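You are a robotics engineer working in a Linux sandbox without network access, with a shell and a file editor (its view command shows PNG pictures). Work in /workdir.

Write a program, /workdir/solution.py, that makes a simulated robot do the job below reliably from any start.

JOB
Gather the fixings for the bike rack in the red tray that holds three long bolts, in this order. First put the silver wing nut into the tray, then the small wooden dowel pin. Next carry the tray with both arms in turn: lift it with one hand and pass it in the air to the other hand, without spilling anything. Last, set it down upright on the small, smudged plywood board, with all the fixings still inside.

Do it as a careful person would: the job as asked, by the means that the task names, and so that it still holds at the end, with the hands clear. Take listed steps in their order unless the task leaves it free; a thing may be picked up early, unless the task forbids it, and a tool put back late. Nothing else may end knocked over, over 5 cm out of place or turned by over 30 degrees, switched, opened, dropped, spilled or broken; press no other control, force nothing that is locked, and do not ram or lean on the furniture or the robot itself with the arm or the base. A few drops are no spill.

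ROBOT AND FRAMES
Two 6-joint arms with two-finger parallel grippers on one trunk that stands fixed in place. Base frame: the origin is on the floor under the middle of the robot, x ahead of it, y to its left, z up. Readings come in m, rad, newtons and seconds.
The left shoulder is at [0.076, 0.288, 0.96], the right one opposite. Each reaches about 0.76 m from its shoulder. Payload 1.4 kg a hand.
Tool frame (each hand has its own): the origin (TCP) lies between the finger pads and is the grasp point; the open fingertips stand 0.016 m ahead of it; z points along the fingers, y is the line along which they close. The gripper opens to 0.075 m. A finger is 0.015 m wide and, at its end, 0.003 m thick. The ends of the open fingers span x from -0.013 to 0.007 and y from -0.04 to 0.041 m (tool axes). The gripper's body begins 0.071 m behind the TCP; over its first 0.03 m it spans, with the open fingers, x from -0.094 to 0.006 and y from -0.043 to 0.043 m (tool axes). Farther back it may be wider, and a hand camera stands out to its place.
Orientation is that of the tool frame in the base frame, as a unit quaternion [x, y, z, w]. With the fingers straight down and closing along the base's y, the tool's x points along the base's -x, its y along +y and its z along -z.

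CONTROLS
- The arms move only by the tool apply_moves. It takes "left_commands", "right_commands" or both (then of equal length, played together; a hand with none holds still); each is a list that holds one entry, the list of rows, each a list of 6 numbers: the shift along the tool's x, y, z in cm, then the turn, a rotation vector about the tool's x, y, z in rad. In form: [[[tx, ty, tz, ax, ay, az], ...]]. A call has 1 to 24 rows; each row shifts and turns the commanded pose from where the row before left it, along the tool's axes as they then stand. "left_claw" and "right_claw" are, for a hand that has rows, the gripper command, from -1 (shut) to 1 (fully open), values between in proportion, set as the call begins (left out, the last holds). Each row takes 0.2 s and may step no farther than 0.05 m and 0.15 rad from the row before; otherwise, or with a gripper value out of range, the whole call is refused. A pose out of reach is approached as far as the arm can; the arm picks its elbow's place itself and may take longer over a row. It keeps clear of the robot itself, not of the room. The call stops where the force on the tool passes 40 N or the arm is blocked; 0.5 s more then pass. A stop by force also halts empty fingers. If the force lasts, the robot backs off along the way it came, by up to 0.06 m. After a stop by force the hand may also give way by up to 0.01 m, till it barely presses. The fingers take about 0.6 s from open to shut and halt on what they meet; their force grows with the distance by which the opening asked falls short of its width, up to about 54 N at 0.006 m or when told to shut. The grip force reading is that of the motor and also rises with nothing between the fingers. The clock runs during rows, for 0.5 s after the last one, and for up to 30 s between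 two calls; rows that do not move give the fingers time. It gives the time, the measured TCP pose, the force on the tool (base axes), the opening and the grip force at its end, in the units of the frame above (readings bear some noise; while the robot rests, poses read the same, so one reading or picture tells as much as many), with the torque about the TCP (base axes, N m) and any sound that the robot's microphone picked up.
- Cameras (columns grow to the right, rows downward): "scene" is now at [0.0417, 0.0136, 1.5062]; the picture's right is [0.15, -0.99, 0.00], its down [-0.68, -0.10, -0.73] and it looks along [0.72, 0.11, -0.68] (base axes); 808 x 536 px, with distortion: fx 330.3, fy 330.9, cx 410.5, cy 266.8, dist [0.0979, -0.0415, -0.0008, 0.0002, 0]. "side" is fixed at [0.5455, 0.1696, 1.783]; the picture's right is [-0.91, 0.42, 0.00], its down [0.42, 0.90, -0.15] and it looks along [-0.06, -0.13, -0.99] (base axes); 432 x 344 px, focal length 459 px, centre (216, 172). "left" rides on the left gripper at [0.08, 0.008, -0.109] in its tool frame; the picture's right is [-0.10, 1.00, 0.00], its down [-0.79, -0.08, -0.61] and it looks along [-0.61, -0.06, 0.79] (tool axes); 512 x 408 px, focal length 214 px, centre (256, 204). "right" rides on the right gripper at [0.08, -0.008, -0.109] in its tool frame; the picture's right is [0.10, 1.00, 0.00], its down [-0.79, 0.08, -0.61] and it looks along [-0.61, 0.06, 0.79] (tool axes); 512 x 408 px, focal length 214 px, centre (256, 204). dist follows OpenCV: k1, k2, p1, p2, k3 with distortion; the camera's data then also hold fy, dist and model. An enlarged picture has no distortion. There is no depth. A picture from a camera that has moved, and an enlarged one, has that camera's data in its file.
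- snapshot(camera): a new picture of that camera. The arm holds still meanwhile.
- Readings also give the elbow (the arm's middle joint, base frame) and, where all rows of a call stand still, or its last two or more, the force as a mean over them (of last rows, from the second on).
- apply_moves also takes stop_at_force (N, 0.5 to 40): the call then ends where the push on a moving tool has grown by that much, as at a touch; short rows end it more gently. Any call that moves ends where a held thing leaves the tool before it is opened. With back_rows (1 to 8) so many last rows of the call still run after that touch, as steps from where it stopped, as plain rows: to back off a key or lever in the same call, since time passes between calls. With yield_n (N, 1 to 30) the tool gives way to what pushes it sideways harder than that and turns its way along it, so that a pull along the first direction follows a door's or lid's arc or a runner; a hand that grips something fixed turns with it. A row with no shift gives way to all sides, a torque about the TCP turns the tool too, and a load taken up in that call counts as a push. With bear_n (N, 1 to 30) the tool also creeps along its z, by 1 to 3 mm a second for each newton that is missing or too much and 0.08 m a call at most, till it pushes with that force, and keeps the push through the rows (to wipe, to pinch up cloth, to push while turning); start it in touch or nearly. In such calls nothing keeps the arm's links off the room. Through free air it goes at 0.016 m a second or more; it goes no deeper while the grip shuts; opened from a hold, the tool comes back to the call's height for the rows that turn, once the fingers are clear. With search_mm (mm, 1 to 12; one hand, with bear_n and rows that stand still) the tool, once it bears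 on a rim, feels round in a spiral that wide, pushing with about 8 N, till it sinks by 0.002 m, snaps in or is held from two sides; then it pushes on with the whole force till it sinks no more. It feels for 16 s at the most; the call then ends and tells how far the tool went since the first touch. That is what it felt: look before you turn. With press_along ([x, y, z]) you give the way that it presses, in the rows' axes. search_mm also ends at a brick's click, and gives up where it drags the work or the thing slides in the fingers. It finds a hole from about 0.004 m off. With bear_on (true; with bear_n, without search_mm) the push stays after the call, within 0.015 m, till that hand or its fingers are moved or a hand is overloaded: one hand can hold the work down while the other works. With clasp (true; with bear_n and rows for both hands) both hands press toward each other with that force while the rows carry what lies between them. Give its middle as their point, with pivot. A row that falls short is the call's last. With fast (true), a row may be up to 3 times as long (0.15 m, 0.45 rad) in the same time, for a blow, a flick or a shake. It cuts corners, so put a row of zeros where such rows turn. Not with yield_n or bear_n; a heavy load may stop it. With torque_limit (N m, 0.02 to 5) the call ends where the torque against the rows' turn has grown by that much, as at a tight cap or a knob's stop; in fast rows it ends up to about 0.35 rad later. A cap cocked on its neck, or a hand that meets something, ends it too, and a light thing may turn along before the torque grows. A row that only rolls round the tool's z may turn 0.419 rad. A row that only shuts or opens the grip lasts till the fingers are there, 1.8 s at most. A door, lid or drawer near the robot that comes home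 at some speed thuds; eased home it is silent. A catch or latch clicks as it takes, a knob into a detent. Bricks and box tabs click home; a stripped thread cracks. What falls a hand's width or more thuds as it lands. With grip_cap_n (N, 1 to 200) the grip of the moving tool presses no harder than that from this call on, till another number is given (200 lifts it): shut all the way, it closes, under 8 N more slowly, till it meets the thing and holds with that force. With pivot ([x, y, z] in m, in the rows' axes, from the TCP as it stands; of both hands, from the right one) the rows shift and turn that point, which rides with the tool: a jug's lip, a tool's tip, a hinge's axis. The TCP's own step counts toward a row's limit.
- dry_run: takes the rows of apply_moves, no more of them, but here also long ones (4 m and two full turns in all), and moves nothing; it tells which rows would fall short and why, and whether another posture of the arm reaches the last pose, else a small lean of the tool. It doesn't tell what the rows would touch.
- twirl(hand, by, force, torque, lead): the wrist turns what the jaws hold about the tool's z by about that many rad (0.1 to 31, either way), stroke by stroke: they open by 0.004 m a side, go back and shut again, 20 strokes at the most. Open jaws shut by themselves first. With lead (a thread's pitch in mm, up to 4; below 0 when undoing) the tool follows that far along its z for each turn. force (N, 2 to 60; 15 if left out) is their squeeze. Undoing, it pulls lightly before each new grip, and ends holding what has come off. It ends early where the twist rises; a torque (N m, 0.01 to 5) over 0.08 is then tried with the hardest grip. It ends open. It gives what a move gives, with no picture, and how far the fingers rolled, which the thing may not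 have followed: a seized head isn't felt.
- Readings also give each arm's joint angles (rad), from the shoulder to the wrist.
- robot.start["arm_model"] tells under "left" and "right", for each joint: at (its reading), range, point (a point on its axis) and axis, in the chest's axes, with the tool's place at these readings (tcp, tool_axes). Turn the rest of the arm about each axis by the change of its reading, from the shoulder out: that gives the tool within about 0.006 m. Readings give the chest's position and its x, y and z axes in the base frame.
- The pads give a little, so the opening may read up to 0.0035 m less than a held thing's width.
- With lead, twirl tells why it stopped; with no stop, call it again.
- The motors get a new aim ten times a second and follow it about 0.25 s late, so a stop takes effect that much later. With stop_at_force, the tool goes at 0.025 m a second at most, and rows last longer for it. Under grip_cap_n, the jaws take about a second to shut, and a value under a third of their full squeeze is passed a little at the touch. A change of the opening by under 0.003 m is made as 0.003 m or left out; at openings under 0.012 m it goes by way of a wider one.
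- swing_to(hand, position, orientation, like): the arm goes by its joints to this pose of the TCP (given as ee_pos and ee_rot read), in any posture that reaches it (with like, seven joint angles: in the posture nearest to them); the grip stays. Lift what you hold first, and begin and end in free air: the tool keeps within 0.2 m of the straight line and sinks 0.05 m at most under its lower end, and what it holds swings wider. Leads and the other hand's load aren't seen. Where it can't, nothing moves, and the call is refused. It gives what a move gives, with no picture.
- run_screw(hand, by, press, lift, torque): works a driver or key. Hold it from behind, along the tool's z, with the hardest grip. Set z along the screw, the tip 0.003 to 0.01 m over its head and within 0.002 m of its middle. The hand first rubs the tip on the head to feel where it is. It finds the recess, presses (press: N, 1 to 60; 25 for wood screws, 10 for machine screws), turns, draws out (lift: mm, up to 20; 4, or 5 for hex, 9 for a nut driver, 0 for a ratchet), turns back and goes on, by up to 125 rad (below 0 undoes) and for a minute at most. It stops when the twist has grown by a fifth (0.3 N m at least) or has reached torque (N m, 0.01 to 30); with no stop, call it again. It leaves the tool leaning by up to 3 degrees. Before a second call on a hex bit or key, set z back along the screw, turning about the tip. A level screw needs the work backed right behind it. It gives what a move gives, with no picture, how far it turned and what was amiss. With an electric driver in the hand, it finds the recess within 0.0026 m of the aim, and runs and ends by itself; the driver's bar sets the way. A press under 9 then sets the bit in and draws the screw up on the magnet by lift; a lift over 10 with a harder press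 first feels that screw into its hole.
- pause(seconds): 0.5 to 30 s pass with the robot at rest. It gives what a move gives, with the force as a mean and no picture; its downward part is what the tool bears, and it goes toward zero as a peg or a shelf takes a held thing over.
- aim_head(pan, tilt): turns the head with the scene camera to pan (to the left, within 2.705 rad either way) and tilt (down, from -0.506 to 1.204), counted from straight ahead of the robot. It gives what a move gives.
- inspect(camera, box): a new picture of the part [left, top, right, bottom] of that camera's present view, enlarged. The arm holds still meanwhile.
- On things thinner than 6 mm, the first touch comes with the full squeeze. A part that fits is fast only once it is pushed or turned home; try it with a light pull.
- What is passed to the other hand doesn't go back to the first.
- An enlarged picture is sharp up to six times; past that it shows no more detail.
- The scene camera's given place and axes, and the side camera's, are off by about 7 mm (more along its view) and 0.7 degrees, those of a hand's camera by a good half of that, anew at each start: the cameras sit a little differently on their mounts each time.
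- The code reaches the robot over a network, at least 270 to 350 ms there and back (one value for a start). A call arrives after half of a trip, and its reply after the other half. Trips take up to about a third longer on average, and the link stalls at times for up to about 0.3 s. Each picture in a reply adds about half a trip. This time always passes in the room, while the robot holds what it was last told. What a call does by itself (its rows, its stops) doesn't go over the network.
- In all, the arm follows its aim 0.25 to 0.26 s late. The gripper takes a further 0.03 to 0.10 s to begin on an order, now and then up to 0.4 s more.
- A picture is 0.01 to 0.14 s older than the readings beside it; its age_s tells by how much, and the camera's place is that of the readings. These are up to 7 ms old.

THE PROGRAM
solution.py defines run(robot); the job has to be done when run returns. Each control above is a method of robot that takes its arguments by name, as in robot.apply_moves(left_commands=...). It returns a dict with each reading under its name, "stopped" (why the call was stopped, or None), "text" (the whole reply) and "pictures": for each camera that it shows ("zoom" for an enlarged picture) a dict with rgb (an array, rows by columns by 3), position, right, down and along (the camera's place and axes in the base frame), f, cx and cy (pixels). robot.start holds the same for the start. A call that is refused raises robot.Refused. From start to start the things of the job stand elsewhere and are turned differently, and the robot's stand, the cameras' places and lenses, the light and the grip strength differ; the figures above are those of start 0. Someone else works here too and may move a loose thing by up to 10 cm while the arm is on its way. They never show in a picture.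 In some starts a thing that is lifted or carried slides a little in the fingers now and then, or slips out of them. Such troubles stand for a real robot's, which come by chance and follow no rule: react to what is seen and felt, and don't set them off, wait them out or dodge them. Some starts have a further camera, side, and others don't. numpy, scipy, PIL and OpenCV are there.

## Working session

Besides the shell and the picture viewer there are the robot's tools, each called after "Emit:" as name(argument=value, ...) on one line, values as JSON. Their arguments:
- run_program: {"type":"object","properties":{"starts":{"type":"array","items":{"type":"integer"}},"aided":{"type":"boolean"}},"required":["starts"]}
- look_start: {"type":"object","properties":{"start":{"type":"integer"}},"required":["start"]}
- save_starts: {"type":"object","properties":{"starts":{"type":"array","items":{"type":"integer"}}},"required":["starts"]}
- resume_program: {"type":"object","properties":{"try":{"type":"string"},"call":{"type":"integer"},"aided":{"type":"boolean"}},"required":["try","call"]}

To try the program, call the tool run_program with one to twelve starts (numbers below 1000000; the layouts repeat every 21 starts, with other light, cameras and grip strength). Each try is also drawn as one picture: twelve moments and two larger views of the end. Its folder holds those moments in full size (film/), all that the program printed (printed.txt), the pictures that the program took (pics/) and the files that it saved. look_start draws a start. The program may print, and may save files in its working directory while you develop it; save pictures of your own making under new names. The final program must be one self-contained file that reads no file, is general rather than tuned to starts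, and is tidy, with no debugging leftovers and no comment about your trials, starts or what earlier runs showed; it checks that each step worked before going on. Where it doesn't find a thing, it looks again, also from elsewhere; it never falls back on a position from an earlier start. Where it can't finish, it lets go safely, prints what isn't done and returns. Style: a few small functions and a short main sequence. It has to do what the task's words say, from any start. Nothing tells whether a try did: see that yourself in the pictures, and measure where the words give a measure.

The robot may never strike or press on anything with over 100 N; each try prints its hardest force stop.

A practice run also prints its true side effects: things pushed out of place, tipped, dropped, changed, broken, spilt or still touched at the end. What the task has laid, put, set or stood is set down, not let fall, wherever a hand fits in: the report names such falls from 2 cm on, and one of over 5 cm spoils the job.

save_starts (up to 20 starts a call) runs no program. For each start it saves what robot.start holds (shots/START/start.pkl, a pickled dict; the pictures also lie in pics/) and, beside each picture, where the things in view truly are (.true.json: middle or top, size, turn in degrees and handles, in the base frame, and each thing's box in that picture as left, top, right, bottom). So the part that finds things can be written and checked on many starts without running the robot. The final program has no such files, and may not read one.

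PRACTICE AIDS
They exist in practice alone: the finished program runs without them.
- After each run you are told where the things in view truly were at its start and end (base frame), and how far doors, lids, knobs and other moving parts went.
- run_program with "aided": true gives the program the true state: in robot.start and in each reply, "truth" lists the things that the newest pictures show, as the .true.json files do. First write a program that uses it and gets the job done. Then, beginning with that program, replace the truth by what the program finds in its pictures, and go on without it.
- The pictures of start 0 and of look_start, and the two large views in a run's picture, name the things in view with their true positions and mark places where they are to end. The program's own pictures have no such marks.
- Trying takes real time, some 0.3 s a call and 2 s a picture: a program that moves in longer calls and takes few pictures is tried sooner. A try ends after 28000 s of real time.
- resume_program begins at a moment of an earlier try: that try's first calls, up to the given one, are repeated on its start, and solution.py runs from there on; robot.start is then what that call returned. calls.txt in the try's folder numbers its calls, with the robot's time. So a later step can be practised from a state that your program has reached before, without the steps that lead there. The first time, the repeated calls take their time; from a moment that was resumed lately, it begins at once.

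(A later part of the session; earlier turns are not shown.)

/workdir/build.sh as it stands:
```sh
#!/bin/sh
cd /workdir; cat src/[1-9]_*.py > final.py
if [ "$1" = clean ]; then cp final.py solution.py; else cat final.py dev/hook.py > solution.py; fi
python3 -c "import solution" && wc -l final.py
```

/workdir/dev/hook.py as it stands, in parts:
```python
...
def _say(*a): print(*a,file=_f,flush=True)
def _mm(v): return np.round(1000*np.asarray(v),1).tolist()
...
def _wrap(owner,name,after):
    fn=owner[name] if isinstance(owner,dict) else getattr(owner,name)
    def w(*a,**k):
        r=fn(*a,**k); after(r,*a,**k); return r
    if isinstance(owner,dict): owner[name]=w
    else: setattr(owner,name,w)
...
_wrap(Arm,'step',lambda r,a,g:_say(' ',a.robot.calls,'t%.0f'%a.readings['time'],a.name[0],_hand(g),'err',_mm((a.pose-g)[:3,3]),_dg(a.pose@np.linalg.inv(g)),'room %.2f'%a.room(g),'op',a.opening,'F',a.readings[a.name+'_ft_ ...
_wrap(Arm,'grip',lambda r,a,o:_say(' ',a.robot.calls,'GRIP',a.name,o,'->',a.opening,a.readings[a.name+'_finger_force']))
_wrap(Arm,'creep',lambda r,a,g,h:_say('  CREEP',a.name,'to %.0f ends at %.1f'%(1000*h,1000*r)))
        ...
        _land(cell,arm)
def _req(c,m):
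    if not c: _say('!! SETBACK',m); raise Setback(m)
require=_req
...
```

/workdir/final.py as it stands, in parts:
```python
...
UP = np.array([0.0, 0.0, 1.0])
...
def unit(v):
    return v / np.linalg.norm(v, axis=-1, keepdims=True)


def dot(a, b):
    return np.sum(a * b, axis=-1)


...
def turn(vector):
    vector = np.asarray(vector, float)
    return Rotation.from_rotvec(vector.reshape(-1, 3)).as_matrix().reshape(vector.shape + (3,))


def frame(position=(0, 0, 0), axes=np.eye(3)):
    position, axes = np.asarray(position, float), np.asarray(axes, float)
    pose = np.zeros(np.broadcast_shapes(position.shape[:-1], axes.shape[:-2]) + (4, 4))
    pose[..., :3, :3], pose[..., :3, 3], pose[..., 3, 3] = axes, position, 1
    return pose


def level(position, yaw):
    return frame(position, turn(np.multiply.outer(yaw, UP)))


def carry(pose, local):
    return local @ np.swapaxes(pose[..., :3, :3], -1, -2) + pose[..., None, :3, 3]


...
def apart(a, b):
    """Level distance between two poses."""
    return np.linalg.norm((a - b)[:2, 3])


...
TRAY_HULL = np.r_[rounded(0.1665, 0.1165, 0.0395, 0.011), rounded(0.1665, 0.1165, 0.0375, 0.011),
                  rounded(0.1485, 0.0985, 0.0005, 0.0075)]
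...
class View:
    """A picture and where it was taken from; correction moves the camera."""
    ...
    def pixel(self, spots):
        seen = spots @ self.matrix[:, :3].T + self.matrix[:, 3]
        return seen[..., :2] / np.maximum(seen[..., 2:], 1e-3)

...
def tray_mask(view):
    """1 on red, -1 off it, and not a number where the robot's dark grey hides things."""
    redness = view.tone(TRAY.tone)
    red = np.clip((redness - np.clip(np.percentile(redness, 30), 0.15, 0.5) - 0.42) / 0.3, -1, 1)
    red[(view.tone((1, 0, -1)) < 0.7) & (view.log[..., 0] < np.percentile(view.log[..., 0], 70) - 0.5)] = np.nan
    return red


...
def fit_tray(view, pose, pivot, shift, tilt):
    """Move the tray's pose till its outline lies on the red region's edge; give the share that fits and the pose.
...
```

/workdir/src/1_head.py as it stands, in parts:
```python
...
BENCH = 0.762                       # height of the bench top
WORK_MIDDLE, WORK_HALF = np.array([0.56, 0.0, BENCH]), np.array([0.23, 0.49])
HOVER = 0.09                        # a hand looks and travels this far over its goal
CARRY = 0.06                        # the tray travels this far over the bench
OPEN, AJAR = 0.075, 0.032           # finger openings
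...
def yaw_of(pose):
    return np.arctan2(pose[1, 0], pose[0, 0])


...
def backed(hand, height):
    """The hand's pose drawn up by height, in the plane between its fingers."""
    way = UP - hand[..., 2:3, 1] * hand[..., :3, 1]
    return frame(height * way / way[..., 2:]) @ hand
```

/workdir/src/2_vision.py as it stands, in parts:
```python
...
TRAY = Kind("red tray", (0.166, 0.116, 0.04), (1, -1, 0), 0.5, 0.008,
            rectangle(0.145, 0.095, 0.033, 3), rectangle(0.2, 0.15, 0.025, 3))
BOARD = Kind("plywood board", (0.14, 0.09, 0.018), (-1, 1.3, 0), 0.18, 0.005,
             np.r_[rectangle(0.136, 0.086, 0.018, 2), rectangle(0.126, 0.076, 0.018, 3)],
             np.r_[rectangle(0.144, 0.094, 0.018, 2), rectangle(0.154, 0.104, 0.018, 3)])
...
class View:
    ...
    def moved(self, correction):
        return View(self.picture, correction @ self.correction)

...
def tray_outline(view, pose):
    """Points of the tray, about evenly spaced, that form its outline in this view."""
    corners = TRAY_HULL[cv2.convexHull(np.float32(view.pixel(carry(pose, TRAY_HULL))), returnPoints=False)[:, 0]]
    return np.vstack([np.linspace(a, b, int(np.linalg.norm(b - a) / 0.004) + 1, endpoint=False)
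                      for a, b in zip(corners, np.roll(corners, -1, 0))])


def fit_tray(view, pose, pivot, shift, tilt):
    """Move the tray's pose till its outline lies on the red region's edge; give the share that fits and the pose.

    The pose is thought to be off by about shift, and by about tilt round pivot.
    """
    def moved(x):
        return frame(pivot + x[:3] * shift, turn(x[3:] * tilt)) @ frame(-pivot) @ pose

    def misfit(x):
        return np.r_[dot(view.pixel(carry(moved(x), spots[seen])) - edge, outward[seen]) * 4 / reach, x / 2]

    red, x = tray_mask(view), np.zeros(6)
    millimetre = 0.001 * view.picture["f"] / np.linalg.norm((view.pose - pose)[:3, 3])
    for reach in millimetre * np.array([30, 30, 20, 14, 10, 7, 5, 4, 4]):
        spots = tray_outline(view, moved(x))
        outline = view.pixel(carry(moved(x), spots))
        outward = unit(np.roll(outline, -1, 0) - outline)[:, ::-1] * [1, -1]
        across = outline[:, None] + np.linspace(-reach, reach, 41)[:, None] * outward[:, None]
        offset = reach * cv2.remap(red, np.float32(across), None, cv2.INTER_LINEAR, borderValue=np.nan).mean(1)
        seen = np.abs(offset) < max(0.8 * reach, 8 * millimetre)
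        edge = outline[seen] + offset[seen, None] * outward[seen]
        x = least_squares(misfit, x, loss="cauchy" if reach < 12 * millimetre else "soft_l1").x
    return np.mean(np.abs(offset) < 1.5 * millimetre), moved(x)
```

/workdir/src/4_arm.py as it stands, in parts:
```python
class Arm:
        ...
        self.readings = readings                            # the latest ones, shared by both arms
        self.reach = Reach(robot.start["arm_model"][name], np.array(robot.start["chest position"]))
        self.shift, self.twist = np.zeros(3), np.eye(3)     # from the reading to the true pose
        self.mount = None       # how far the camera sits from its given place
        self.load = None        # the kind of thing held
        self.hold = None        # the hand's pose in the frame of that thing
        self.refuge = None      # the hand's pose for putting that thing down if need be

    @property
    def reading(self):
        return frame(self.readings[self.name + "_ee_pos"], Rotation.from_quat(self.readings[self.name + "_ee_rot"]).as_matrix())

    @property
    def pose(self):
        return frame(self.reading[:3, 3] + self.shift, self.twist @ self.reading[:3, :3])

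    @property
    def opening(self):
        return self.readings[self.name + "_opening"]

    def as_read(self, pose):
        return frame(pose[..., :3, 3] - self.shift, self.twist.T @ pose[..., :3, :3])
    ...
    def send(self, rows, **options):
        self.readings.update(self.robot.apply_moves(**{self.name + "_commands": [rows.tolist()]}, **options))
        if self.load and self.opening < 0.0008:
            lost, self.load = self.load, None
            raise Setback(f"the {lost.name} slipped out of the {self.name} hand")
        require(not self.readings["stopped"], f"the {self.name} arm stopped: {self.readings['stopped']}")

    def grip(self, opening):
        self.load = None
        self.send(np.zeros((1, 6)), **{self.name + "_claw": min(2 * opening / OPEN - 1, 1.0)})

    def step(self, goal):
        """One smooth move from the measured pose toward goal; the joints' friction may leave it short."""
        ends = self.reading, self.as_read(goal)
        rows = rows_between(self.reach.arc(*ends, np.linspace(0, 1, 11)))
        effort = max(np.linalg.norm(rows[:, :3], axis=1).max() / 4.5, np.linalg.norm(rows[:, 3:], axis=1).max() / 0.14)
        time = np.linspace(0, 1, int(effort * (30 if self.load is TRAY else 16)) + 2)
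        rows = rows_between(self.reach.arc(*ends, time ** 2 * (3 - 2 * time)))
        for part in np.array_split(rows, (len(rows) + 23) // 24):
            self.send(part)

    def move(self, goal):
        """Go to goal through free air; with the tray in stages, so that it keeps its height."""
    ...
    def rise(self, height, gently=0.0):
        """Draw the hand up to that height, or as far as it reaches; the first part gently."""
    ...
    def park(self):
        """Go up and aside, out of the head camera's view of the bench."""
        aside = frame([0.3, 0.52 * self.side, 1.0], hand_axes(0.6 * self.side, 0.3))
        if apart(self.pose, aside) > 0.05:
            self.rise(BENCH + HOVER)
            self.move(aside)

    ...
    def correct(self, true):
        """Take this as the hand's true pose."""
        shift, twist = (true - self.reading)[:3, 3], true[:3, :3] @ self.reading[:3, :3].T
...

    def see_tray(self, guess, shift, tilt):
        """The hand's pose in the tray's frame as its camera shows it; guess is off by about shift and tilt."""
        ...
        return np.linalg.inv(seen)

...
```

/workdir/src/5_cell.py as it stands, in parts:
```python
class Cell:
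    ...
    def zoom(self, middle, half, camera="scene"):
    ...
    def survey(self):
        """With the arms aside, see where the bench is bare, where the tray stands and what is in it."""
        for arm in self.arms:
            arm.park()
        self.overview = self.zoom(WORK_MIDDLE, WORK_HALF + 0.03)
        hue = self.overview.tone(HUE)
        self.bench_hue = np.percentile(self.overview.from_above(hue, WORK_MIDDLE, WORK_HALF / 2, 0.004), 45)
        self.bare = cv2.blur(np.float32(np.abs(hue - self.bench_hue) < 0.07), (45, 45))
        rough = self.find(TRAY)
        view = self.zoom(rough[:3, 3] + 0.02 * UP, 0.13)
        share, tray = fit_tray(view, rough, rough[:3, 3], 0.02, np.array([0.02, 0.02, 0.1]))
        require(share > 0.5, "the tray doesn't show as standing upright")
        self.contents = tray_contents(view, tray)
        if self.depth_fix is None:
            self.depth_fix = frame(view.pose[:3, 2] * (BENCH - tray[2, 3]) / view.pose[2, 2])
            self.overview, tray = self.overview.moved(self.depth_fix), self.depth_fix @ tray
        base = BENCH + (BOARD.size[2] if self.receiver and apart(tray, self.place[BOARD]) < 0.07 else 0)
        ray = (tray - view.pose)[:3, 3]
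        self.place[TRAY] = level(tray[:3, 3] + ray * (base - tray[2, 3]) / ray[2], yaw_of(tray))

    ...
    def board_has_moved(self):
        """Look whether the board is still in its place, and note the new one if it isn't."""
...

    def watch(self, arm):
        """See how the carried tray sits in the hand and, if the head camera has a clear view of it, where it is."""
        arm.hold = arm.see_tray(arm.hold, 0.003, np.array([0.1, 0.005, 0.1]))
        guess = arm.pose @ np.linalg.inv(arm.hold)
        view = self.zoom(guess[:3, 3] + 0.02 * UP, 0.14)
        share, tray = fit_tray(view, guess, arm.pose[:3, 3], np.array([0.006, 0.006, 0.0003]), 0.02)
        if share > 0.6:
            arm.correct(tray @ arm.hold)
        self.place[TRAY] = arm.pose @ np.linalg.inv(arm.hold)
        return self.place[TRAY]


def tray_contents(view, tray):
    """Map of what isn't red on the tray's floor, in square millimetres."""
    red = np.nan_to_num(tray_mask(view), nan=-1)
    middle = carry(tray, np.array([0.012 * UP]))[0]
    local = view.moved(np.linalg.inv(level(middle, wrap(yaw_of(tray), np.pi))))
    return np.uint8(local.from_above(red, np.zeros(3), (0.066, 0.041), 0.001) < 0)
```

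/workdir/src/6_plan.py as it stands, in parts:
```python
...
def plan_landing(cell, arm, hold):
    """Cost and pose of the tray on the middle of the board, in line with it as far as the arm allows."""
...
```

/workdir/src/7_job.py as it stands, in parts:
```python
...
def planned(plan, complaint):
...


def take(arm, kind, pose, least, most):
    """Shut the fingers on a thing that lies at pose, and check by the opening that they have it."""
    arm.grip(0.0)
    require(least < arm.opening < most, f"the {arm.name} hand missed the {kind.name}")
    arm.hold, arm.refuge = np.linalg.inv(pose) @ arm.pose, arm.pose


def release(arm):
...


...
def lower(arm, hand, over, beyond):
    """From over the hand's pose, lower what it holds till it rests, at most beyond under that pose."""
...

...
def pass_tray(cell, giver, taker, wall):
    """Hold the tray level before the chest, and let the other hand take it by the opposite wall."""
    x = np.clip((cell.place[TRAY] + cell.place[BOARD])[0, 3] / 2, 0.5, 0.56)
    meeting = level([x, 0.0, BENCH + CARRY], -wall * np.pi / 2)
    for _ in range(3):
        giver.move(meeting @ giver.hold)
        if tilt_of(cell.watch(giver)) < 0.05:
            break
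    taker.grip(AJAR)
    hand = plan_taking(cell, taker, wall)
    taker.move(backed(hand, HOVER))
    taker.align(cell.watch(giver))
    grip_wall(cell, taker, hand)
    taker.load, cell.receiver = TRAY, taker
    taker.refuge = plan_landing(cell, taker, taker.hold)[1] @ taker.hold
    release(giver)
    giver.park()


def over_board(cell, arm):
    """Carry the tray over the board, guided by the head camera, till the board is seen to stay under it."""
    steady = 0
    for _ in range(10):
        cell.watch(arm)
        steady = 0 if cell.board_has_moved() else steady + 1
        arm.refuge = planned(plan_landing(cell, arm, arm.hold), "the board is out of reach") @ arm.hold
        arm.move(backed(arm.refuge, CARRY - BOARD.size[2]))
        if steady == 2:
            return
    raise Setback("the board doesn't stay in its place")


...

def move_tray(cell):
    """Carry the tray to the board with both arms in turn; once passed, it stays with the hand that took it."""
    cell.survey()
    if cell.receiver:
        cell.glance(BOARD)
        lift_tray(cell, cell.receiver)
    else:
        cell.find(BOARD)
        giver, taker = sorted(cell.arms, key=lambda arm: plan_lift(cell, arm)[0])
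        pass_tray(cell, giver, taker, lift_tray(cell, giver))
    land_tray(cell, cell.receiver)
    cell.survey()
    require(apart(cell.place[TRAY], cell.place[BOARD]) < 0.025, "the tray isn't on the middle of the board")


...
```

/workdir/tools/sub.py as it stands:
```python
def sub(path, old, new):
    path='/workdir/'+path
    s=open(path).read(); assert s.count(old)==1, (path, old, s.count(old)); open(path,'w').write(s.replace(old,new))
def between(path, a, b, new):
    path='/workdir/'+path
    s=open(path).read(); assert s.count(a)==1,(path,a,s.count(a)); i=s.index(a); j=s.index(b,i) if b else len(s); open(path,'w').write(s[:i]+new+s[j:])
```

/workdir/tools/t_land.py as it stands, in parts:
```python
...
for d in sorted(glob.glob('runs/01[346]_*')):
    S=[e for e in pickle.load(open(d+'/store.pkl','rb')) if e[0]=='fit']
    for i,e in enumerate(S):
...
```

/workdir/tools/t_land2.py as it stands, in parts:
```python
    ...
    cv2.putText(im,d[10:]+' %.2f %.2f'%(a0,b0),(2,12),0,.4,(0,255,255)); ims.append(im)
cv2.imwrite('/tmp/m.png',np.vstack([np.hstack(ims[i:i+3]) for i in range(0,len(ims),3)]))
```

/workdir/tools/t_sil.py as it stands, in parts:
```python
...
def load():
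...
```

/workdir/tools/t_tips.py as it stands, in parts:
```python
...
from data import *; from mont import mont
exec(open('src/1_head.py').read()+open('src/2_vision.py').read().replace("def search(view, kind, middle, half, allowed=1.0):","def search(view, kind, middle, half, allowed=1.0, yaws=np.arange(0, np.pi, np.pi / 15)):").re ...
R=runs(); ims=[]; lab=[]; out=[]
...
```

```bash
cd /workdir && n=$(grep -n '!!' runs/017_start43/trace.txt | head -1 | cut -d: -f1); head -$n runs/017_start43/trace.txt | grep -v 'TRUTH wing\|TRUTH dowel' | grep -B1 'FIT\|BOARD\|FAKE\|CREEP\|ALIGN\|plywood' | grep -v '^--\| t[0-9]* [lr] ' | tail -62 | cut -c1-140
```

```text
  FIT #7 share 0.81 at [557.8, 182.7, 762.3] yaw 68.0 tilt [0.8, -0.2] moved [1.1, -2.3, 0.3] [0.2, 0.8, 0.5]
  SEARCH  red tray 1.00 [556.7, 185.0, 762.0] yaw 67
  FIT #8 share 0.83 at [557.9, 182.7, 762.2] yaw 68.0 tilt [0.8, -0.3] moved [1.2, -2.3, 0.2] [0.3, 0.8, 0.5]
  GONE_IN dowel pin False 0
  SEARCH  plywood board 0.88 [596.8, -194.3, 762.0] yaw 45
  FIT #9 share 0.60 at [74.4, -17.6, 84.6] yaw 100.7 tilt [-32.7, -5.2] moved [0.2, -0.4, -0.4] [-1.4, 0.2, 0.4]
  ALIGN left [-4.2, -4.9, -3.6] [-2.0, 2.6, 3.2]
  CREEP left to -25 ends at -4.1
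  CREEP left to 12 ends at 13.3
  FIT #13 share 0.59 at [75.7, -17.4, 85.5] yaw 100.4 tilt [-32.7, -3.5] moved [0.3, 0.0, -0.2] [0.1, 0.2, 0.0]
  ALIGN left [-4.3, -5.0, -3.5] [-2.0, 2.4, 3.3]
  CREEP left to -20 ends at 7.0
  CREEP left to 30 ends at 28.7
  SEARCH  red tray 0.99 [555.5, 186.8, 762.0] yaw 68
  FIT #14 share 0.83 at [557.2, 182.8, 762.3] yaw 68.1 tilt [0.9, -0.3] moved [1.7, -3.9, 0.3] [0.3, 0.9, 0.6]
  SEARCH  red tray 0.99 [555.5, 186.7, 762.0] yaw 68
  FIT #15 share 0.80 at [556.7, 182.7, 762.8] yaw 68.0 tilt [0.8, -0.1] moved [1.3, -4.0, 0.8] [0.1, 0.8, 0.5]
  SEARCH  plywood board 0.88 [596.8, -194.2, 762.0] yaw 45
  FIT #16 share 0.62 at [68.1, -69.2, 104.9] yaw 95.8 tilt [-32.2, -9.5] moved [-1.5, 2.3, 2.6] [0.5, 0.2, 0.4]
  ALIGN left [-8.8, -5.8, -1.5] [-1.9, 2.2, 3.9]
  FIT #17 share 0.81 at [60.1, -73.4, 87.6] yaw 94.7 tilt [-31.9, -9.1] moved [-0.1, -0.1, 0.6] [-0.2, -0.5, -0.7]
  ALIGN left [-7.6, -6.5, -0.7] [-1.6, 2.5, 3.1]
  CREEP left to 0 ends at 1.8
  CREEP left to 20 ends at 20.4
      TRUTH bolt tray [0.561, 0.013, 0.843] 88.0 3
  FIT #18 share 0.55 at [25.0, -73.7, 34.1] yaw 93.8 tilt [-32.4, -6.3] moved [-3.0, -1.1, -4.2] [2.8, -0.2, -1.7]
  FIT #19 share 0.86 at [552.3, 1.2, 834.7] yaw 88.8 tilt [0.2, 3.8] moved [-5.8, 0.0, 7.5] [-0.8, 0.2, -0.9]
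  FIT #20 share 0.50 at [25.1, -73.8, 34.4] yaw 93.7 tilt [-32.3, -6.2] moved [0.1, -0.1, 0.4] [0.0, -0.1, -0.1]
  FIT #21 share 0.84 at [561.2, 0.2, 818.0] yaw 90.1 tilt [0.1, -0.4] moved [1.2, 0.4, 0.1] [0.1, -0.4, 0.1]
  FIT #22 share 0.50 at [25.1, -73.8, 34.6] yaw 93.7 tilt [-32.3, -6.2] moved [-0.0, 0.0, 0.1] [0.0, -0.1, 0.0]
  FIT #23 share 0.84 at [561.2, -0.1, 818.1] yaw 90.1 tilt [0.0, -0.3] moved [-0.2, -0.2, 0.3] [-0.1, -0.0, 0.0]
  FIT #24 share 0.64 at [80.2, 71.7, 139.5] yaw 82.7 tilt [-32.3, 11.4] moved [3.5, 1.9, 20.7] [0.6, 1.6, -1.6]
  ALIGN right [-14.2, -8.6, 15.7] [1.4, -1.3, -1.3]
  FIT #25 share 0.81 at [61.6, 71.5, 86.5] yaw 84.9 tilt [-30.9, 10.3] moved [1.2, 1.4, -0.2] [0.5, -1.4, 0.7]
  ALIGN right [-9.4, -10.0, 15.8] [1.4, -0.1, -0.2]
  CREEP right to 0 ends at -2.7
  CREEP left to 30 ends at 29.0
  FAKE board [-98.5, -1.9, 0.0]
  FIT #26 share 0.63 at [21.3, 72.7, 32.5] yaw 87.2 tilt [-33.3, 6.2] moved [0.7, -3.7, -2.4] [-1.3, 1.5, 1.7]
  FIT #27 share 0.75 at [551.9, -5.6, 810.4] yaw 90.1 tilt [1.5, -2.3] moved [-1.7, 1.0, 0.9] [0.6, -1.5, 0.6]
  BOARD #28 at [498.3, -196.2, 762.0] shift [100.0, 0.0, 0.0]
      TRUTH bolt tray [0.566, -0.028, 0.796] 81.0 5
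      TRUTH rough plywood blank [0.595, -0.181, 0.771] -138.0 0
      TRUTH bolt tray [0.591, -0.073, 0.819] 71.0 2
      TRUTH rough plywood blank [0.598, -0.188, 0.771] -142.0 0
  FIT #29 share 0.34 at [26.5, 71.7, 20.7] yaw 87.1 tilt [-36.3, 6.4] moved [5.3, -1.0, -11.8] [0.4, 3.8, 0.2]
  FIT #30 share 0.49 at [592.4, -197.9, 826.8] yaw 45.0 tilt [0.4, -0.2] moved [8.3, -6.1, -0.6] [-2.7, -3.0, 0.6]
  BOARD #31 at [598.3, -196.2, 762.0] shift [10.0, -8.0, 0.0]
  FIT #32 share 0.42 at [26.4, 71.2, 19.6] yaw 87.6 tilt [-36.5, 6.4] moved [-0.2, -0.4, -1.1] [0.4, 0.2, 0.5]
  FIT #33 share 0.46 at [611.2, -215.2, 816.3] yaw 45.4 tilt [-2.4, 3.2] moved [10.2, -7.1, -0.4] [-3.1, -3.5, 1.4]
  BOARD #34 at [608.3, -204.2, 762.0] shift [0.0, -2.0, 0.0]
  FIT #35 share 0.46 at [24.2, 71.1, 24.0] yaw 87.8 tilt [-35.1, 6.6] moved [-2.2, -0.2, 4.4] [0.3, -1.8, 0.0]
  FIT #36 share 0.47 at [615.2, -215.5, 818.1] yaw 46.2 tilt [-3.7, 3.0] moved [7.2, -3.5, 1.3] [-1.3, -2.9, 1.9]
  BOARD #37 at [608.3, -204.2, 762.0] shift [-2.0, -2.0, 0.0]
      TRUTH bolt tray [0.633, -0.199, 0.806] 45.0 4
      TRUTH rough plywood blank [0.599, -0.188, 0.771] -142.0 0
  CREEP right to -40 ends at 21.3
  BOARD #38 at [608.3, -204.2, 762.0] shift [0.0, -2.0, 0.0]
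  CREEP right to 30 ends at 29.6
  BOARD #39 at [608.3, -204.2, 762.0] shift [-2.0, -2.0, 0.0]
  SEARCH  red tray 0.90 [663.2, -218.4, 762.0] yaw 46
  FIT #40 share 0.85 at [630.2, -213.0, 792.2] yaw 44.9 tilt [0.7, 0.2] moved [-33.0, 5.4, 30.2] [-0.2, 0.7, -0.7]
```

```bash
cd /workdir && cat > tools/t_head.py <<'EOF'
import sys; sys.path.insert(0,'/workdir')
import pickle, numpy as np, glob, os
from final import *
if not os.path.exists('/tmp/head.pkl'):
    out=[]
    for d in sorted(glob.glob('runs/01[3467]_*')):
        S=[e for e in pickle.load(open(d+'/store.pkl','rb')) if e[0]=='fit' and 'rough plywood blank' in e[-1]]
        near=lambda T:np.linalg.norm(np.subtract(T['bolt tray'][0],T['rough plywood blank'][0])[:2])<0.09
        fin=[e for e in S if np.shape(e[7])==(3,) and np.shape(e[6])==() and e[6]==0.02 and near(e[-1])]
        hov=[e for e in S if np.shape(e[6])==(3,) and near(e[-1]) and e[1]<(fin[0][1] if fin else 0)]
        if fin and hov: out.append((d,hov[-1],fin[0]))
    pickle.dump(out,open('/tmp/head.pkl','wb'))
rng=np.random.default_rng(0); res=[]
for d,h,f in pickle.load(open('/tmp/head.pkl','rb')):
    true=lambda e:level(np.subtract(e[-1]['bolt tray'][0],0.02*UP),np.radians(e[-1]['bolt tray'][1]))
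    v=View(f[2],f[3]); s,p=fit_tray(v,f[4],f[5],f[6],f[7]); ray=(p-v.pose)[:3,3]; off=p[:3,3]+ray*(true(f)[2,3]-p[2,3])/ray[2]-true(f)[:3,3]
    ref=frame(off)@true(h); v=View(h[2],h[3]); r=[]
    for k in range(3):
        a=rng.uniform(0,6.28); g=frame([0.015*np.cos(a),0.015*np.sin(a),0])@ref
        s,p=fit_tray(v,g,g[:3,3],np.array([0.01,0.01,0.0001]),np.array([.002,.002,.02])); r.append((s,1000*apart(p,ref)))
    res+=r; print(d[5:],'tilt',h[-1]['bolt tray'][2],' '.join('%.2f %4.1f |'%x for x in r))
EOF
python3 tools/t_head.py
```

```text
013_start21 tilt 2 0.44  0.5 | 0.44  0.5 | 0.43  0.4 |
013_start25 tilt 0 0.85  0.7 | 0.85  0.7 | 0.85  0.7 |
013_start26 tilt 14 0.20 20.9 | 0.20 20.8 | 0.20 21.0 |
013_start27 tilt 1 0.78  0.8 | 0.78  0.8 | 0.78  0.8 |
013_start28 tilt 1 0.84  5.2 | 0.84  5.2 | 0.84  5.2 |
013_start29 tilt 1 0.57  1.0 | 0.57  1.0 | 0.57  1.0 |
013_start30 tilt 1 0.39  0.9 | 0.39  0.9 | 0.39  0.9 |
013_start31 tilt 1 0.47  2.0 | 0.47  2.0 | 0.47  2.0 |
014_start23 tilt 1 0.46  3.7 | 0.46  3.7 | 0.46  3.7 |
014_start24 tilt 1 0.87  9.5 | 0.87  9.5 | 0.87  9.5 |
014_start26 tilt 3 0.41  0.9 | 0.41  0.9 | 0.41  0.9 |
014_start32 tilt 1 0.34  2.7 | 0.34  2.7 | 0.34  2.7 |
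014_start33 tilt 1 0.59  2.2 | 0.59  2.2 | 0.59  2.2 |
014_start34 tilt 1 0.68  0.7 | 0.68  0.7 | 0.68  0.7 |
014_start35 tilt 3 0.49  1.4 | 0.49  1.4 | 0.49  1.4 |
014_start36 tilt 1 0.66  1.1 | 0.66  1.1 | 0.66  1.1 |
014_start37 tilt 2 0.48  1.1 | 0.48  1.1 | 0.48  1.1 |
014_start38 tilt 0 0.67  1.1 | 0.67  1.1 | 0.67  1.1 |
014_start40 tilt 1 0.50  1.1 | 0.50  1.1 | 0.50  1.1 |
016_start23 tilt 1 0.41 10.4 | 0.41 10.4 | 0.41 10.3 |
016_start24 tilt 1 0.89  8.4 | 0.89  8.4 | 0.89  8.4 |
016_start33 tilt 1 0.69  1.6 | 0.69  1.6 | 0.69  1.6 |
016_start41 tilt 1 0.74  1.1 | 0.74  1.1 | 0.74  1.1 |
016_start42 tilt 1 0.57  0.6 | 0.57  0.6 | 0.57  0.6 |
016_start43 tilt 2 0.45  2.1 | 0.43  2.1 | 0.50  2.6 |
016_start45 tilt 2 0.82  1.6 | 0.82  1.6 | 0.82  1.6 |
016_start46 tilt 5 0.81  2.6 | 0.81  2.6 | 0.81  2.6 |
016_start47 tilt 2 0.48  2.6 | 0.48  2.6 | 0.48  2.6 |
017_start26 tilt 3 0.44  2.5 | 0.44  2.4 | 0.44  2.4 |
017_start28 tilt 1 0.86  4.7 | 0.86  4.7 | 0.86  4.7 |
017_start35 tilt 3 0.53  1.6 | 0.53  1.6 | 0.53  1.6 |
017_start38 tilt 1 0.56  2.0 | 0.56  2.0 | 0.56  2.0 |
017_start39 tilt 2 0.50  0.3 | 0.50  0.3 | 0.50  0.3 |
017_start40 tilt 2 0.54  1.2 | 0.54  1.2 | 0.54  1.2 |
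017_start42 tilt 2 0.54  0.8 | 0.54  0.8 | 0.54  0.8 |
017_start43 tilt 5 0.40  3.6 | 0.40  3.6 | 0.40  3.6 |
```

```bash
cd /workdir && cat > tools/t_hold.py <<'EOF'
import sys; sys.path.insert(0,'/workdir')
import pickle, numpy as np, glob, os
from final import *
ims=[]
for d,ns in(('017_start43',(26,29,35)),('017_start26',(26,)),('017_start38',(24,)),('017_start40',(22,))):
    S=[e for e in pickle.load(open(f'runs/{d}/store.pkl','rb')) if e[0]=='fit' and np.shape(e[6])==() and e[6]==0.003]
    for n in ns:
        e=[e for e in S if e[1]>=n][0]; v=View(e[2],e[3]); s,p=fit_tray(v,*e[4:8]); m=tray_mask(v)
        im=np.uint8(np.dstack([np.nan_to_num(m,nan=-1)*127+127]*3)); im[np.isnan(m)]=(255,128,0); a=e[2]['rgb'][...,::-1].copy()
        for o in(im,a):
            for Q,c in((e[4],(0,0,255)),(p,(0,255,0))): cv2.polylines(o,[np.int32(16*cv2.convexHull(np.float32(v.pixel(carry(Q,TRAY_HULL)))).clip(-3000,3000))],True,c,1,cv2.LINE_AA,4)
        cv2.putText(a,f'{d} {e[1]} {s:.2f}',(2,72),0,.5,(0,255,255)); ims.append(np.vstack([a[60:280],im[60:280]]))
cv2.imwrite('/tmp/m.png',np.vstack([np.hstack(ims[i:i+3]) for i in range(0,len(ims),3)]))
EOF
python3 tools/t_hold.py
```

```text
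(no output)
```

View /tmp/m.png

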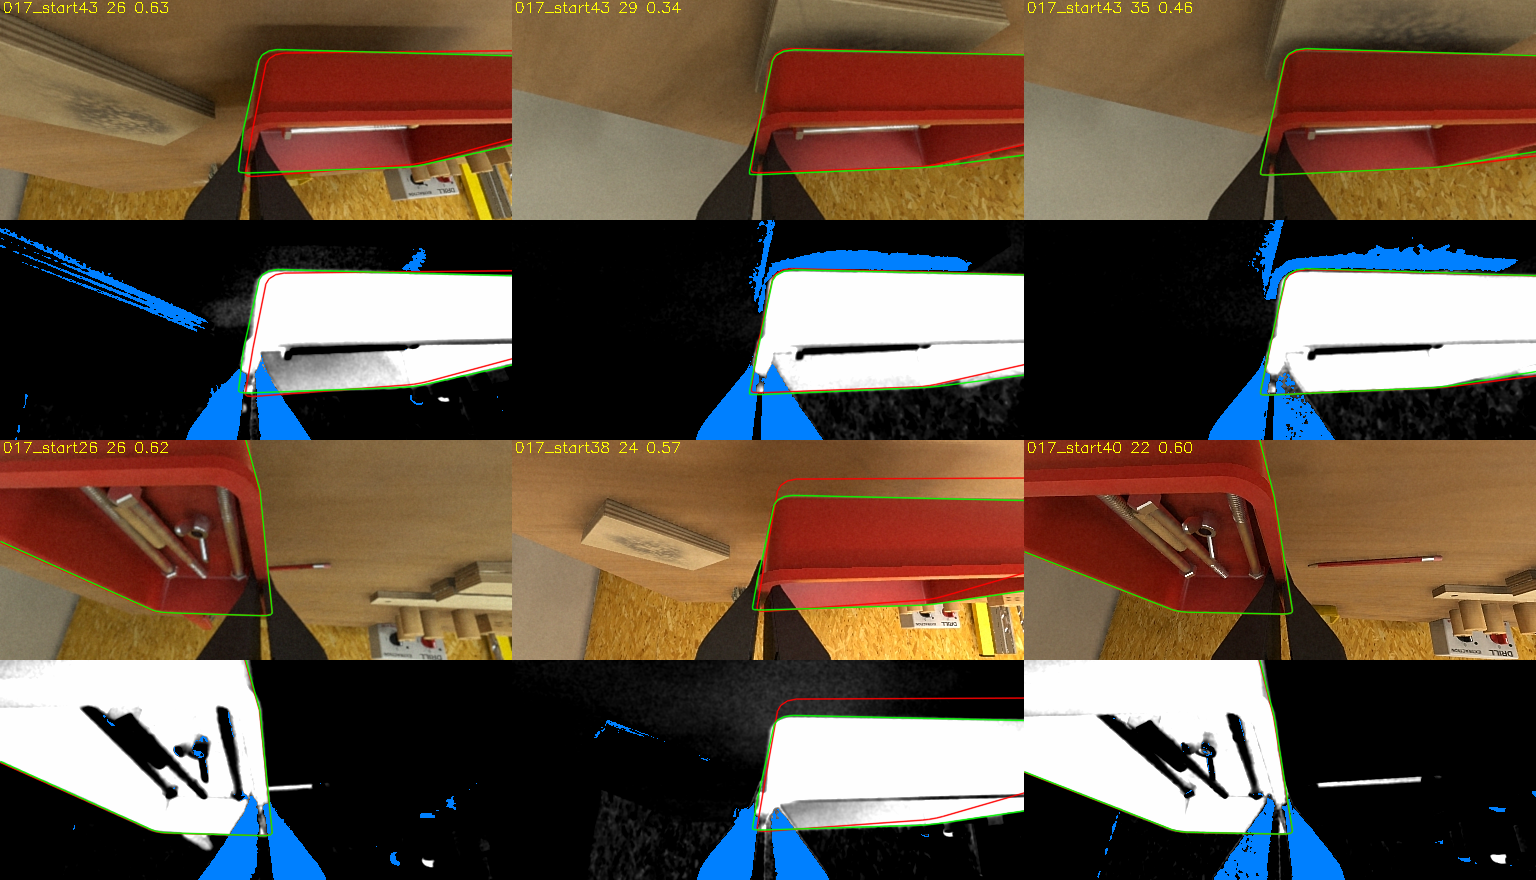

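```bash
cd /workdir && cp final.py /tmp/old_final.py && cd tools && cat > /tmp/e5.py <<'EOF'
from sub import *
sub('src/2_vision.py','''        return np.r_[dot(view.pixel(carry(moved(x), spots[seen])) - edge, outward[seen]) * 4 / reach, x / 2]
''','''        gaps = dot(view.pixel(carry(moved(x), spots[seen])) - edge, outward[seen])
        return np.r_[np.arcsinh(4 * gaps / reach), x / 2]
''')
sub('src/2_vision.py''','''least_squares(misfit, x, loss="cauchy" if reach < 12 * millimetre else "soft_l1").x''','''least_squares(misfit, x).x''')
EOF
PYTHONPATH=. python3 /tmp/e5.py; cd ..; ./build.sh; cat > tools/t_fit2.py <<'EOF'
import sys; sys.path.insert(0,'/workdir'); sys.path.insert(0,'/tmp')
import pickle, numpy as np, glob, old_final as O, final as F
R={}; H=[]
for d in sorted(glob.glob('runs/017_*')):
    S=[e for e in pickle.load(open(d+'/store.pkl','rb')) if e[0]=='fit']; prev=None
    if d.endswith('43'): S=[e for e in S if e[1]<41]
    for e in S:
        v=F.View(e[2],e[3]); key=str(e[6])
        if key=='0.003':
            side=np.sign(e[4][1,3]); g=prev if prev is not None and np.sign(prev[1,3])==side else e[4]
            s,p=F.fit_tray(v,g,e[5],0.003,np.array([.1,.008,.1])); H.append('%s %d %.2f %s %s %s'%(d[-2:],e[1],s,'first' if g is e[4] else '     ',np.round(1000*(p-g)[:3,3]).astype(int),np.round(np.degrees(F.Rotation.from_matrix(p[:3,:3]@g[:3,:3].T).as_rotvec()),1))); prev=p
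        else:
            s0,p0=O.fit_tray(v,*e[4:8]); s,p=F.fit_tray(v,*e[4:8]); R.setdefault(key,[]).append((s-s0,1000*np.linalg.norm((p-p0)[:3,3]),np.degrees(F.Rotation.from_matrix(p[:3,:3]@p0[:3,:3].T).magnitude())))
for k,r in R.items(): print(k,len(r)); print(np.percentile(r,[0,50,90,100],axis=0).T.round(2).tolist())
for h in H:
    a=np.array(h.split('[')[1].strip(' ]').split(),float)
    if 'first' in h or np.linalg.norm(a)>1.5: print(h)
EOF
python3 tools/t_fit2.py
```

```text
965 final.py
0.02 50
[[-0.02, 0.0, 0.01, 0.02], [0.01, 0.09, 0.85, 1.42], [0.0, 0.04, 0.41, 0.69]]
0.015 66
[[-0.14, 0.0, 0.0, 0.01], [0.0, 0.05, 0.57, 4.25], [0.0, 0.06, 0.28, 2.98]]
[0.006  0.006  0.0003] 51
[[-0.04, 0.0, 0.01, 0.02], [0.0, 0.08, 4.7, 7.24], [0.01, 0.07, 1.13, 1.95]]
26 22 0.60 first [2 0 2] [ 2.6 -2.8 -2.3]
26 30 0.61 first [3 1 2] [-4.7 -0.3  2.8]
26 33 0.60       [ 0 -2 -6] [ 3.  -0.2 -1.3]
28 18 0.61 first [1 2 1] [ 1.8 -5.2 -2. ]
28 26 0.61 first [ 4 -3 -7] [-1.5 -0.1  1.8]
28 29 0.63       [0 3 4] [-0.7  0.2  0.7]
35 18 0.59 first [-1 -2 -2] [ 4.5 -1.3 -2.8]
35 20 0.46       [ 0 -3  1] [ 1.9 -0.9 -0.1]
35 26 0.68 first [ 4  0 -2] [-2.6 -0.8  1.8]
35 29 0.60       [ 0 -2 -1] [ 0.1  0.2 -0.2]
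38 18 0.55 first [-1 -1 -8] [ 1.8 -0.4 -2.5]
38 24 0.58 first [-5  0 -3] [-2.3  4.3  1.6]
38 27 0.46       [ 0  0 -3] [ 0.1  0.6 -0.8]
39 18 0.57 first [ 0  0 -7] [ 2.5 -1.1 -2.1]
39 26 0.60 first [ 2 -4 -3] [-1.9  0.8  1.2]
39 29 0.52       [ 2  0 -1] [-0.  -0.3 -0.7]
40 18 0.63 first [ 0 -1  0] [ 3.6 -1.5 -2.6]
40 26 0.66 first [3 1 0] [-3.1 -0.2  1.8]
40 29 0.58       [-1 -2 -3] [ 1.2 -0.8 -0.4]
40 32 0.60       [1 0 4] [-0.  -1.9 -0.1]
42 22 0.57 first [ 0 -1 -6] [ 2.9 -0.7 -2.5]
42 30 0.61 first [ 0 -1 -3] [-2.2  1.9  1.8]
42 33 0.48       [-1 -1 -1] [ 0.1 -1.1 -0.8]
43 18 0.56 first [-3 -1 -4] [ 3.  -0.3 -1.6]
43 26 0.63 first [ 1 -4 -2] [-1.4  1.3  1.6]
43 29 0.35       [ 4  1 -9] [-1.   2.9 -0.9]
43 32 0.32       [ 1 -2 -4] [1.4 1.1 1.1]
43 35 0.38       [ 0 -2  1] [ 1.9 -1.3  1.6]
```

```bash
cd /workdir/tools && cat > /tmp/e6.py <<'EOF'
from sub import *
between('src/2_vision.py','def fit_tray(',None,'''def fit_tray(view, pose, pivot, shift, tilt):
    """Move the tray's pose till its outline lies on the red region's edge; give the share that fits and the pose.

    The pose is thought to be off by about shift, and by about tilt round pivot. One that fits already is kept.
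    """
    def moved(x):
        return frame(pivot + x[:3] * shift, turn(x[3:] * tilt)) @ frame(-pivot) @ pose

    def edges(x, reach):
        spots = tray_outline(view, moved(x))
        outline = view.pixel(carry(moved(x), spots))
        outward = unit(np.roll(outline, -1, 0) - outline)[:, ::-1] * [1, -1]
        across = outline[:, None] + np.linspace(-reach, reach, 41)[:, None] * outward[:, None]
        offset = reach * cv2.remap(red, np.float32(across), None, cv2.INTER_LINEAR, borderValue=np.nan).mean(1)
        return spots, outline + offset[:, None] * outward, outward, np.abs(offset)

    def misfit(x, reach, spots, edge, outward):
        return np.r_[np.arcsinh(dot(view.pixel(carry(moved(x), spots)) - edge, outward) * 4 / reach), x / 2]

    red, x = tray_mask(view), np.zeros(6)
    millimetre = 0.001 * view.picture["f"] / np.linalg.norm((view.pose - pose)[:3, 3])
    for reach in millimetre * np.array([30, 30, 20, 14, 10, 7, 5, 4, 4]):
        *found, offset = edges(x, reach)
        seen = offset < max(0.8 * reach, 8 * millimetre)
        x = least_squares(misfit, x, args=(reach, *(column[seen] for column in found))).x
    before, after = (np.mean(edges(part * x, 4 * millimetre)[-1] < 1.5 * millimetre) for part in (0, 1))
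    return (after, moved(x)) if after > before + 0.08 else (before, pose)
''')
EOF
PYTHONPATH=. python3 /tmp/e6.py; cd ..; ./build.sh; python3 tools/t_fit2.py
```

```text
968 final.py
0.02 50
[[-0.02, 0.0, 0.01, 0.02], [0.01, 0.09, 0.85, 1.42], [0.0, 0.04, 0.41, 0.69]]
0.015 66
[[-0.08, 0.0, 0.01, 0.04], [0.0, 0.06, 0.87, 9.37], [0.0, 0.08, 0.65, 6.39]]
[0.006  0.006  0.0003] 51
[[-0.04, 0.0, 0.01, 0.03], [0.01, 0.4, 4.7, 7.24], [0.02, 0.21, 1.13, 1.95]]
26 22 0.60 first [2 0 2] [ 2.6 -2.8 -2.3]
26 30 0.61 first [3 1 2] [-4.7 -0.3  2.8]
26 33 0.60       [ 0 -2 -6] [ 3.  -0.2 -1.3]
28 18 0.62 first [1 2 1] [ 1.8 -5.2 -2. ]
28 26 0.61 first [ 4 -3 -7] [-1.5 -0.1  1.8]
28 29 0.62       [0 3 4] [-0.7  0.2  0.7]
35 18 0.59 first [-1 -2 -2] [ 4.5 -1.3 -2.8]
35 20 0.47       [ 0 -3  1] [ 1.9 -0.9 -0.1]
35 26 0.67 first [ 4  0 -2] [-2.6 -0.8  1.8]
35 29 0.60       [ 0 -2 -1] [ 0.1  0.2 -0.2]
38 18 0.55 first [-1 -1 -8] [ 1.8 -0.4 -2.5]
38 24 0.58 first [-5  0 -3] [-2.3  4.3  1.6]
38 27 0.46       [ 0  0 -3] [ 0.1  0.6 -0.8]
39 18 0.57 first [ 0  0 -7] [ 2.5 -1.1 -2.1]
39 26 0.60 first [ 2 -4 -3] [-1.9  0.8  1.2]
39 29 0.52       [ 2  0 -1] [-0.  -0.3 -0.7]
40 18 0.63 first [ 0 -1  0] [ 3.6 -1.5 -2.6]
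40 26 0.66 first [3 1 0] [-3.1 -0.2  1.8]
40 32 0.60       [ 0 -2  1] [ 1.1 -2.6 -0.5]
42 22 0.57 first [ 0 -1 -6] [ 2.9 -0.7 -2.5]
42 30 0.66 first [ 0 -1 -3] [-2.2  1.9  1.8]
42 33 0.48       [-1 -1 -1] [ 0.1 -1.1 -0.8]
43 18 0.56 first [-3 -1 -4] [ 3.  -0.3 -1.6]
43 26 0.63 first [ 1 -4 -2] [-1.4  1.3  1.6]
43 35 0.38       [ 2 -1 -7] [0.7 1.5 0.8]
```

```bash
cd /workdir/tools && cat > /tmp/e7.py <<'EOF'
from sub import *
between('src/5_cell.py','    def watch(self','def tray_contents','''    def track(self, arm, guess, tilt, least):
        """Correct the arm by where the head camera sees the held tray, if at least that share of its outline shows."""
        view = self.zoom(guess[:3, 3] + 0.02 * UP, 0.14)
        share, tray = fit_tray(view, guess, arm.pose[:3, 3], np.array([0.006, 0.006, 0.0003]), np.array(tilt))
        if share > least:
            arm.correct(tray @ arm.hold)
        self.place[TRAY] = arm.load_pose
        return self.place[TRAY]

    def watch(self, arm):
        """See how the carried tray sits in the hand, and where it is."""
        arm.hold = arm.see_tray(arm.hold, 0.003, np.array([0.1, 0.008, 0.1]))
        return self.track(arm, arm.load_pose, 0.02, 0.6)

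    def see_landed(self, arm):
        """See where the tray is, now that it is known to stand level on the board."""
        guess = level([*arm.load_pose[:2, 3], BOARD_TOP], yaw_of(arm.load_pose))
        return self.track(arm, guess, [0.001, 0.001, 0.03], 0.3)


''')
sub('src/5_cell.py','''BENCH + (BOARD.size[2] if self.receiver and apart(tray, self.place[BOARD]) < 0.07 else 0)''','''BOARD_TOP if self.receiver and apart(tray, self.place[BOARD]) < 0.07 else BENCH''')
sub('src/1_head.py','''WORK_MIDDLE, WORK_HALF =''','''BOARD_TOP = BENCH + 0.018
WORK_MIDDLE, WORK_HALF =''')
sub('src/1_head.py','this far over the bench','this far over the bench and the board')
sub('src/4_arm.py','''    @property
    def opening(self):''','''    @property
    def load_pose(self):
        return self.pose @ np.linalg.inv(self.hold)

    @property
    def opening(self):''')
between('src/4_arm.py','    def grip(self','    def step(','''    def grip(self, opening, squeeze=200):
        self.load = None
        self.send(np.zeros((1, 6)), grip_cap_n=squeeze, **{self.name + "_claw": min(2 * opening / OPEN - 1, 1.0)})

''')
sub('src/7_job.py','''    arm.grip(0.0)
''','''    arm.grip(0.0, squeeze=12)
    arm.grip(0.0)
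''')
sub('src/7_job.py','meeting = level([x, 0.0, BENCH + CARRY]','meeting = level([x, 0.0, BOARD_TOP + CARRY]')
between('src/7_job.py','def over_board(','def move_tray(','''def approach_board(cell, arm, slack):
    """Bring the tray down in stages; tells whether it rests within slack of the middle of the board."""
    arm.rise(BOARD_TOP + CARRY + 0.015 + arm.hold[2, 3], gently=0.012)
    for height in (CARRY, 0.04):
        cell.watch(arm)
        arm.refuge = planned(plan_landing(cell, arm, arm.hold), "the board is out of reach") @ arm.hold
        arm.move(backed(arm.refuge, height))
        if cell.board_has_moved():
            return False
    lower(arm, arm.refuge, 0.04, 0.04)
    return not cell.board_has_moved() and apart(cell.see_landed(arm), cell.place[BOARD]) < slack


def land_tray(cell, arm):
    """Set the tray down on the board, and follow the board if someone moves it meanwhile."""
    cell.board_has_moved()
    require(any(approach_board(cell, arm, slack) for slack in np.linspace(0.01, 0.022, 7)),
            "the tray doesn't come to rest on the middle of the board")
    release(arm)
    arm.park()
    cell.board_has_moved()


''')
s=open('/workdir/dev/hook.py').read()
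s=s.replace("lambda r,a,o:_say(' ',a.robot.calls,'GRIP',a.name,o,","lambda r,a,o,**k:_say(' ',a.robot.calls,'GRIP',a.name,o,k,")
s=s.replace("def _req(","_wrap(Cell,'see_landed',lambda r,c,a:_say('  LANDED off',_mm((r-c.place[BOARD])[:3,3])))\ndef _req(")
open('/workdir/dev/hook.py','w').write(s)
EOF
PYTHONPATH=. python3 /tmp/e7.py; cd ..; ./build.sh
```

```text
978 final.py
```

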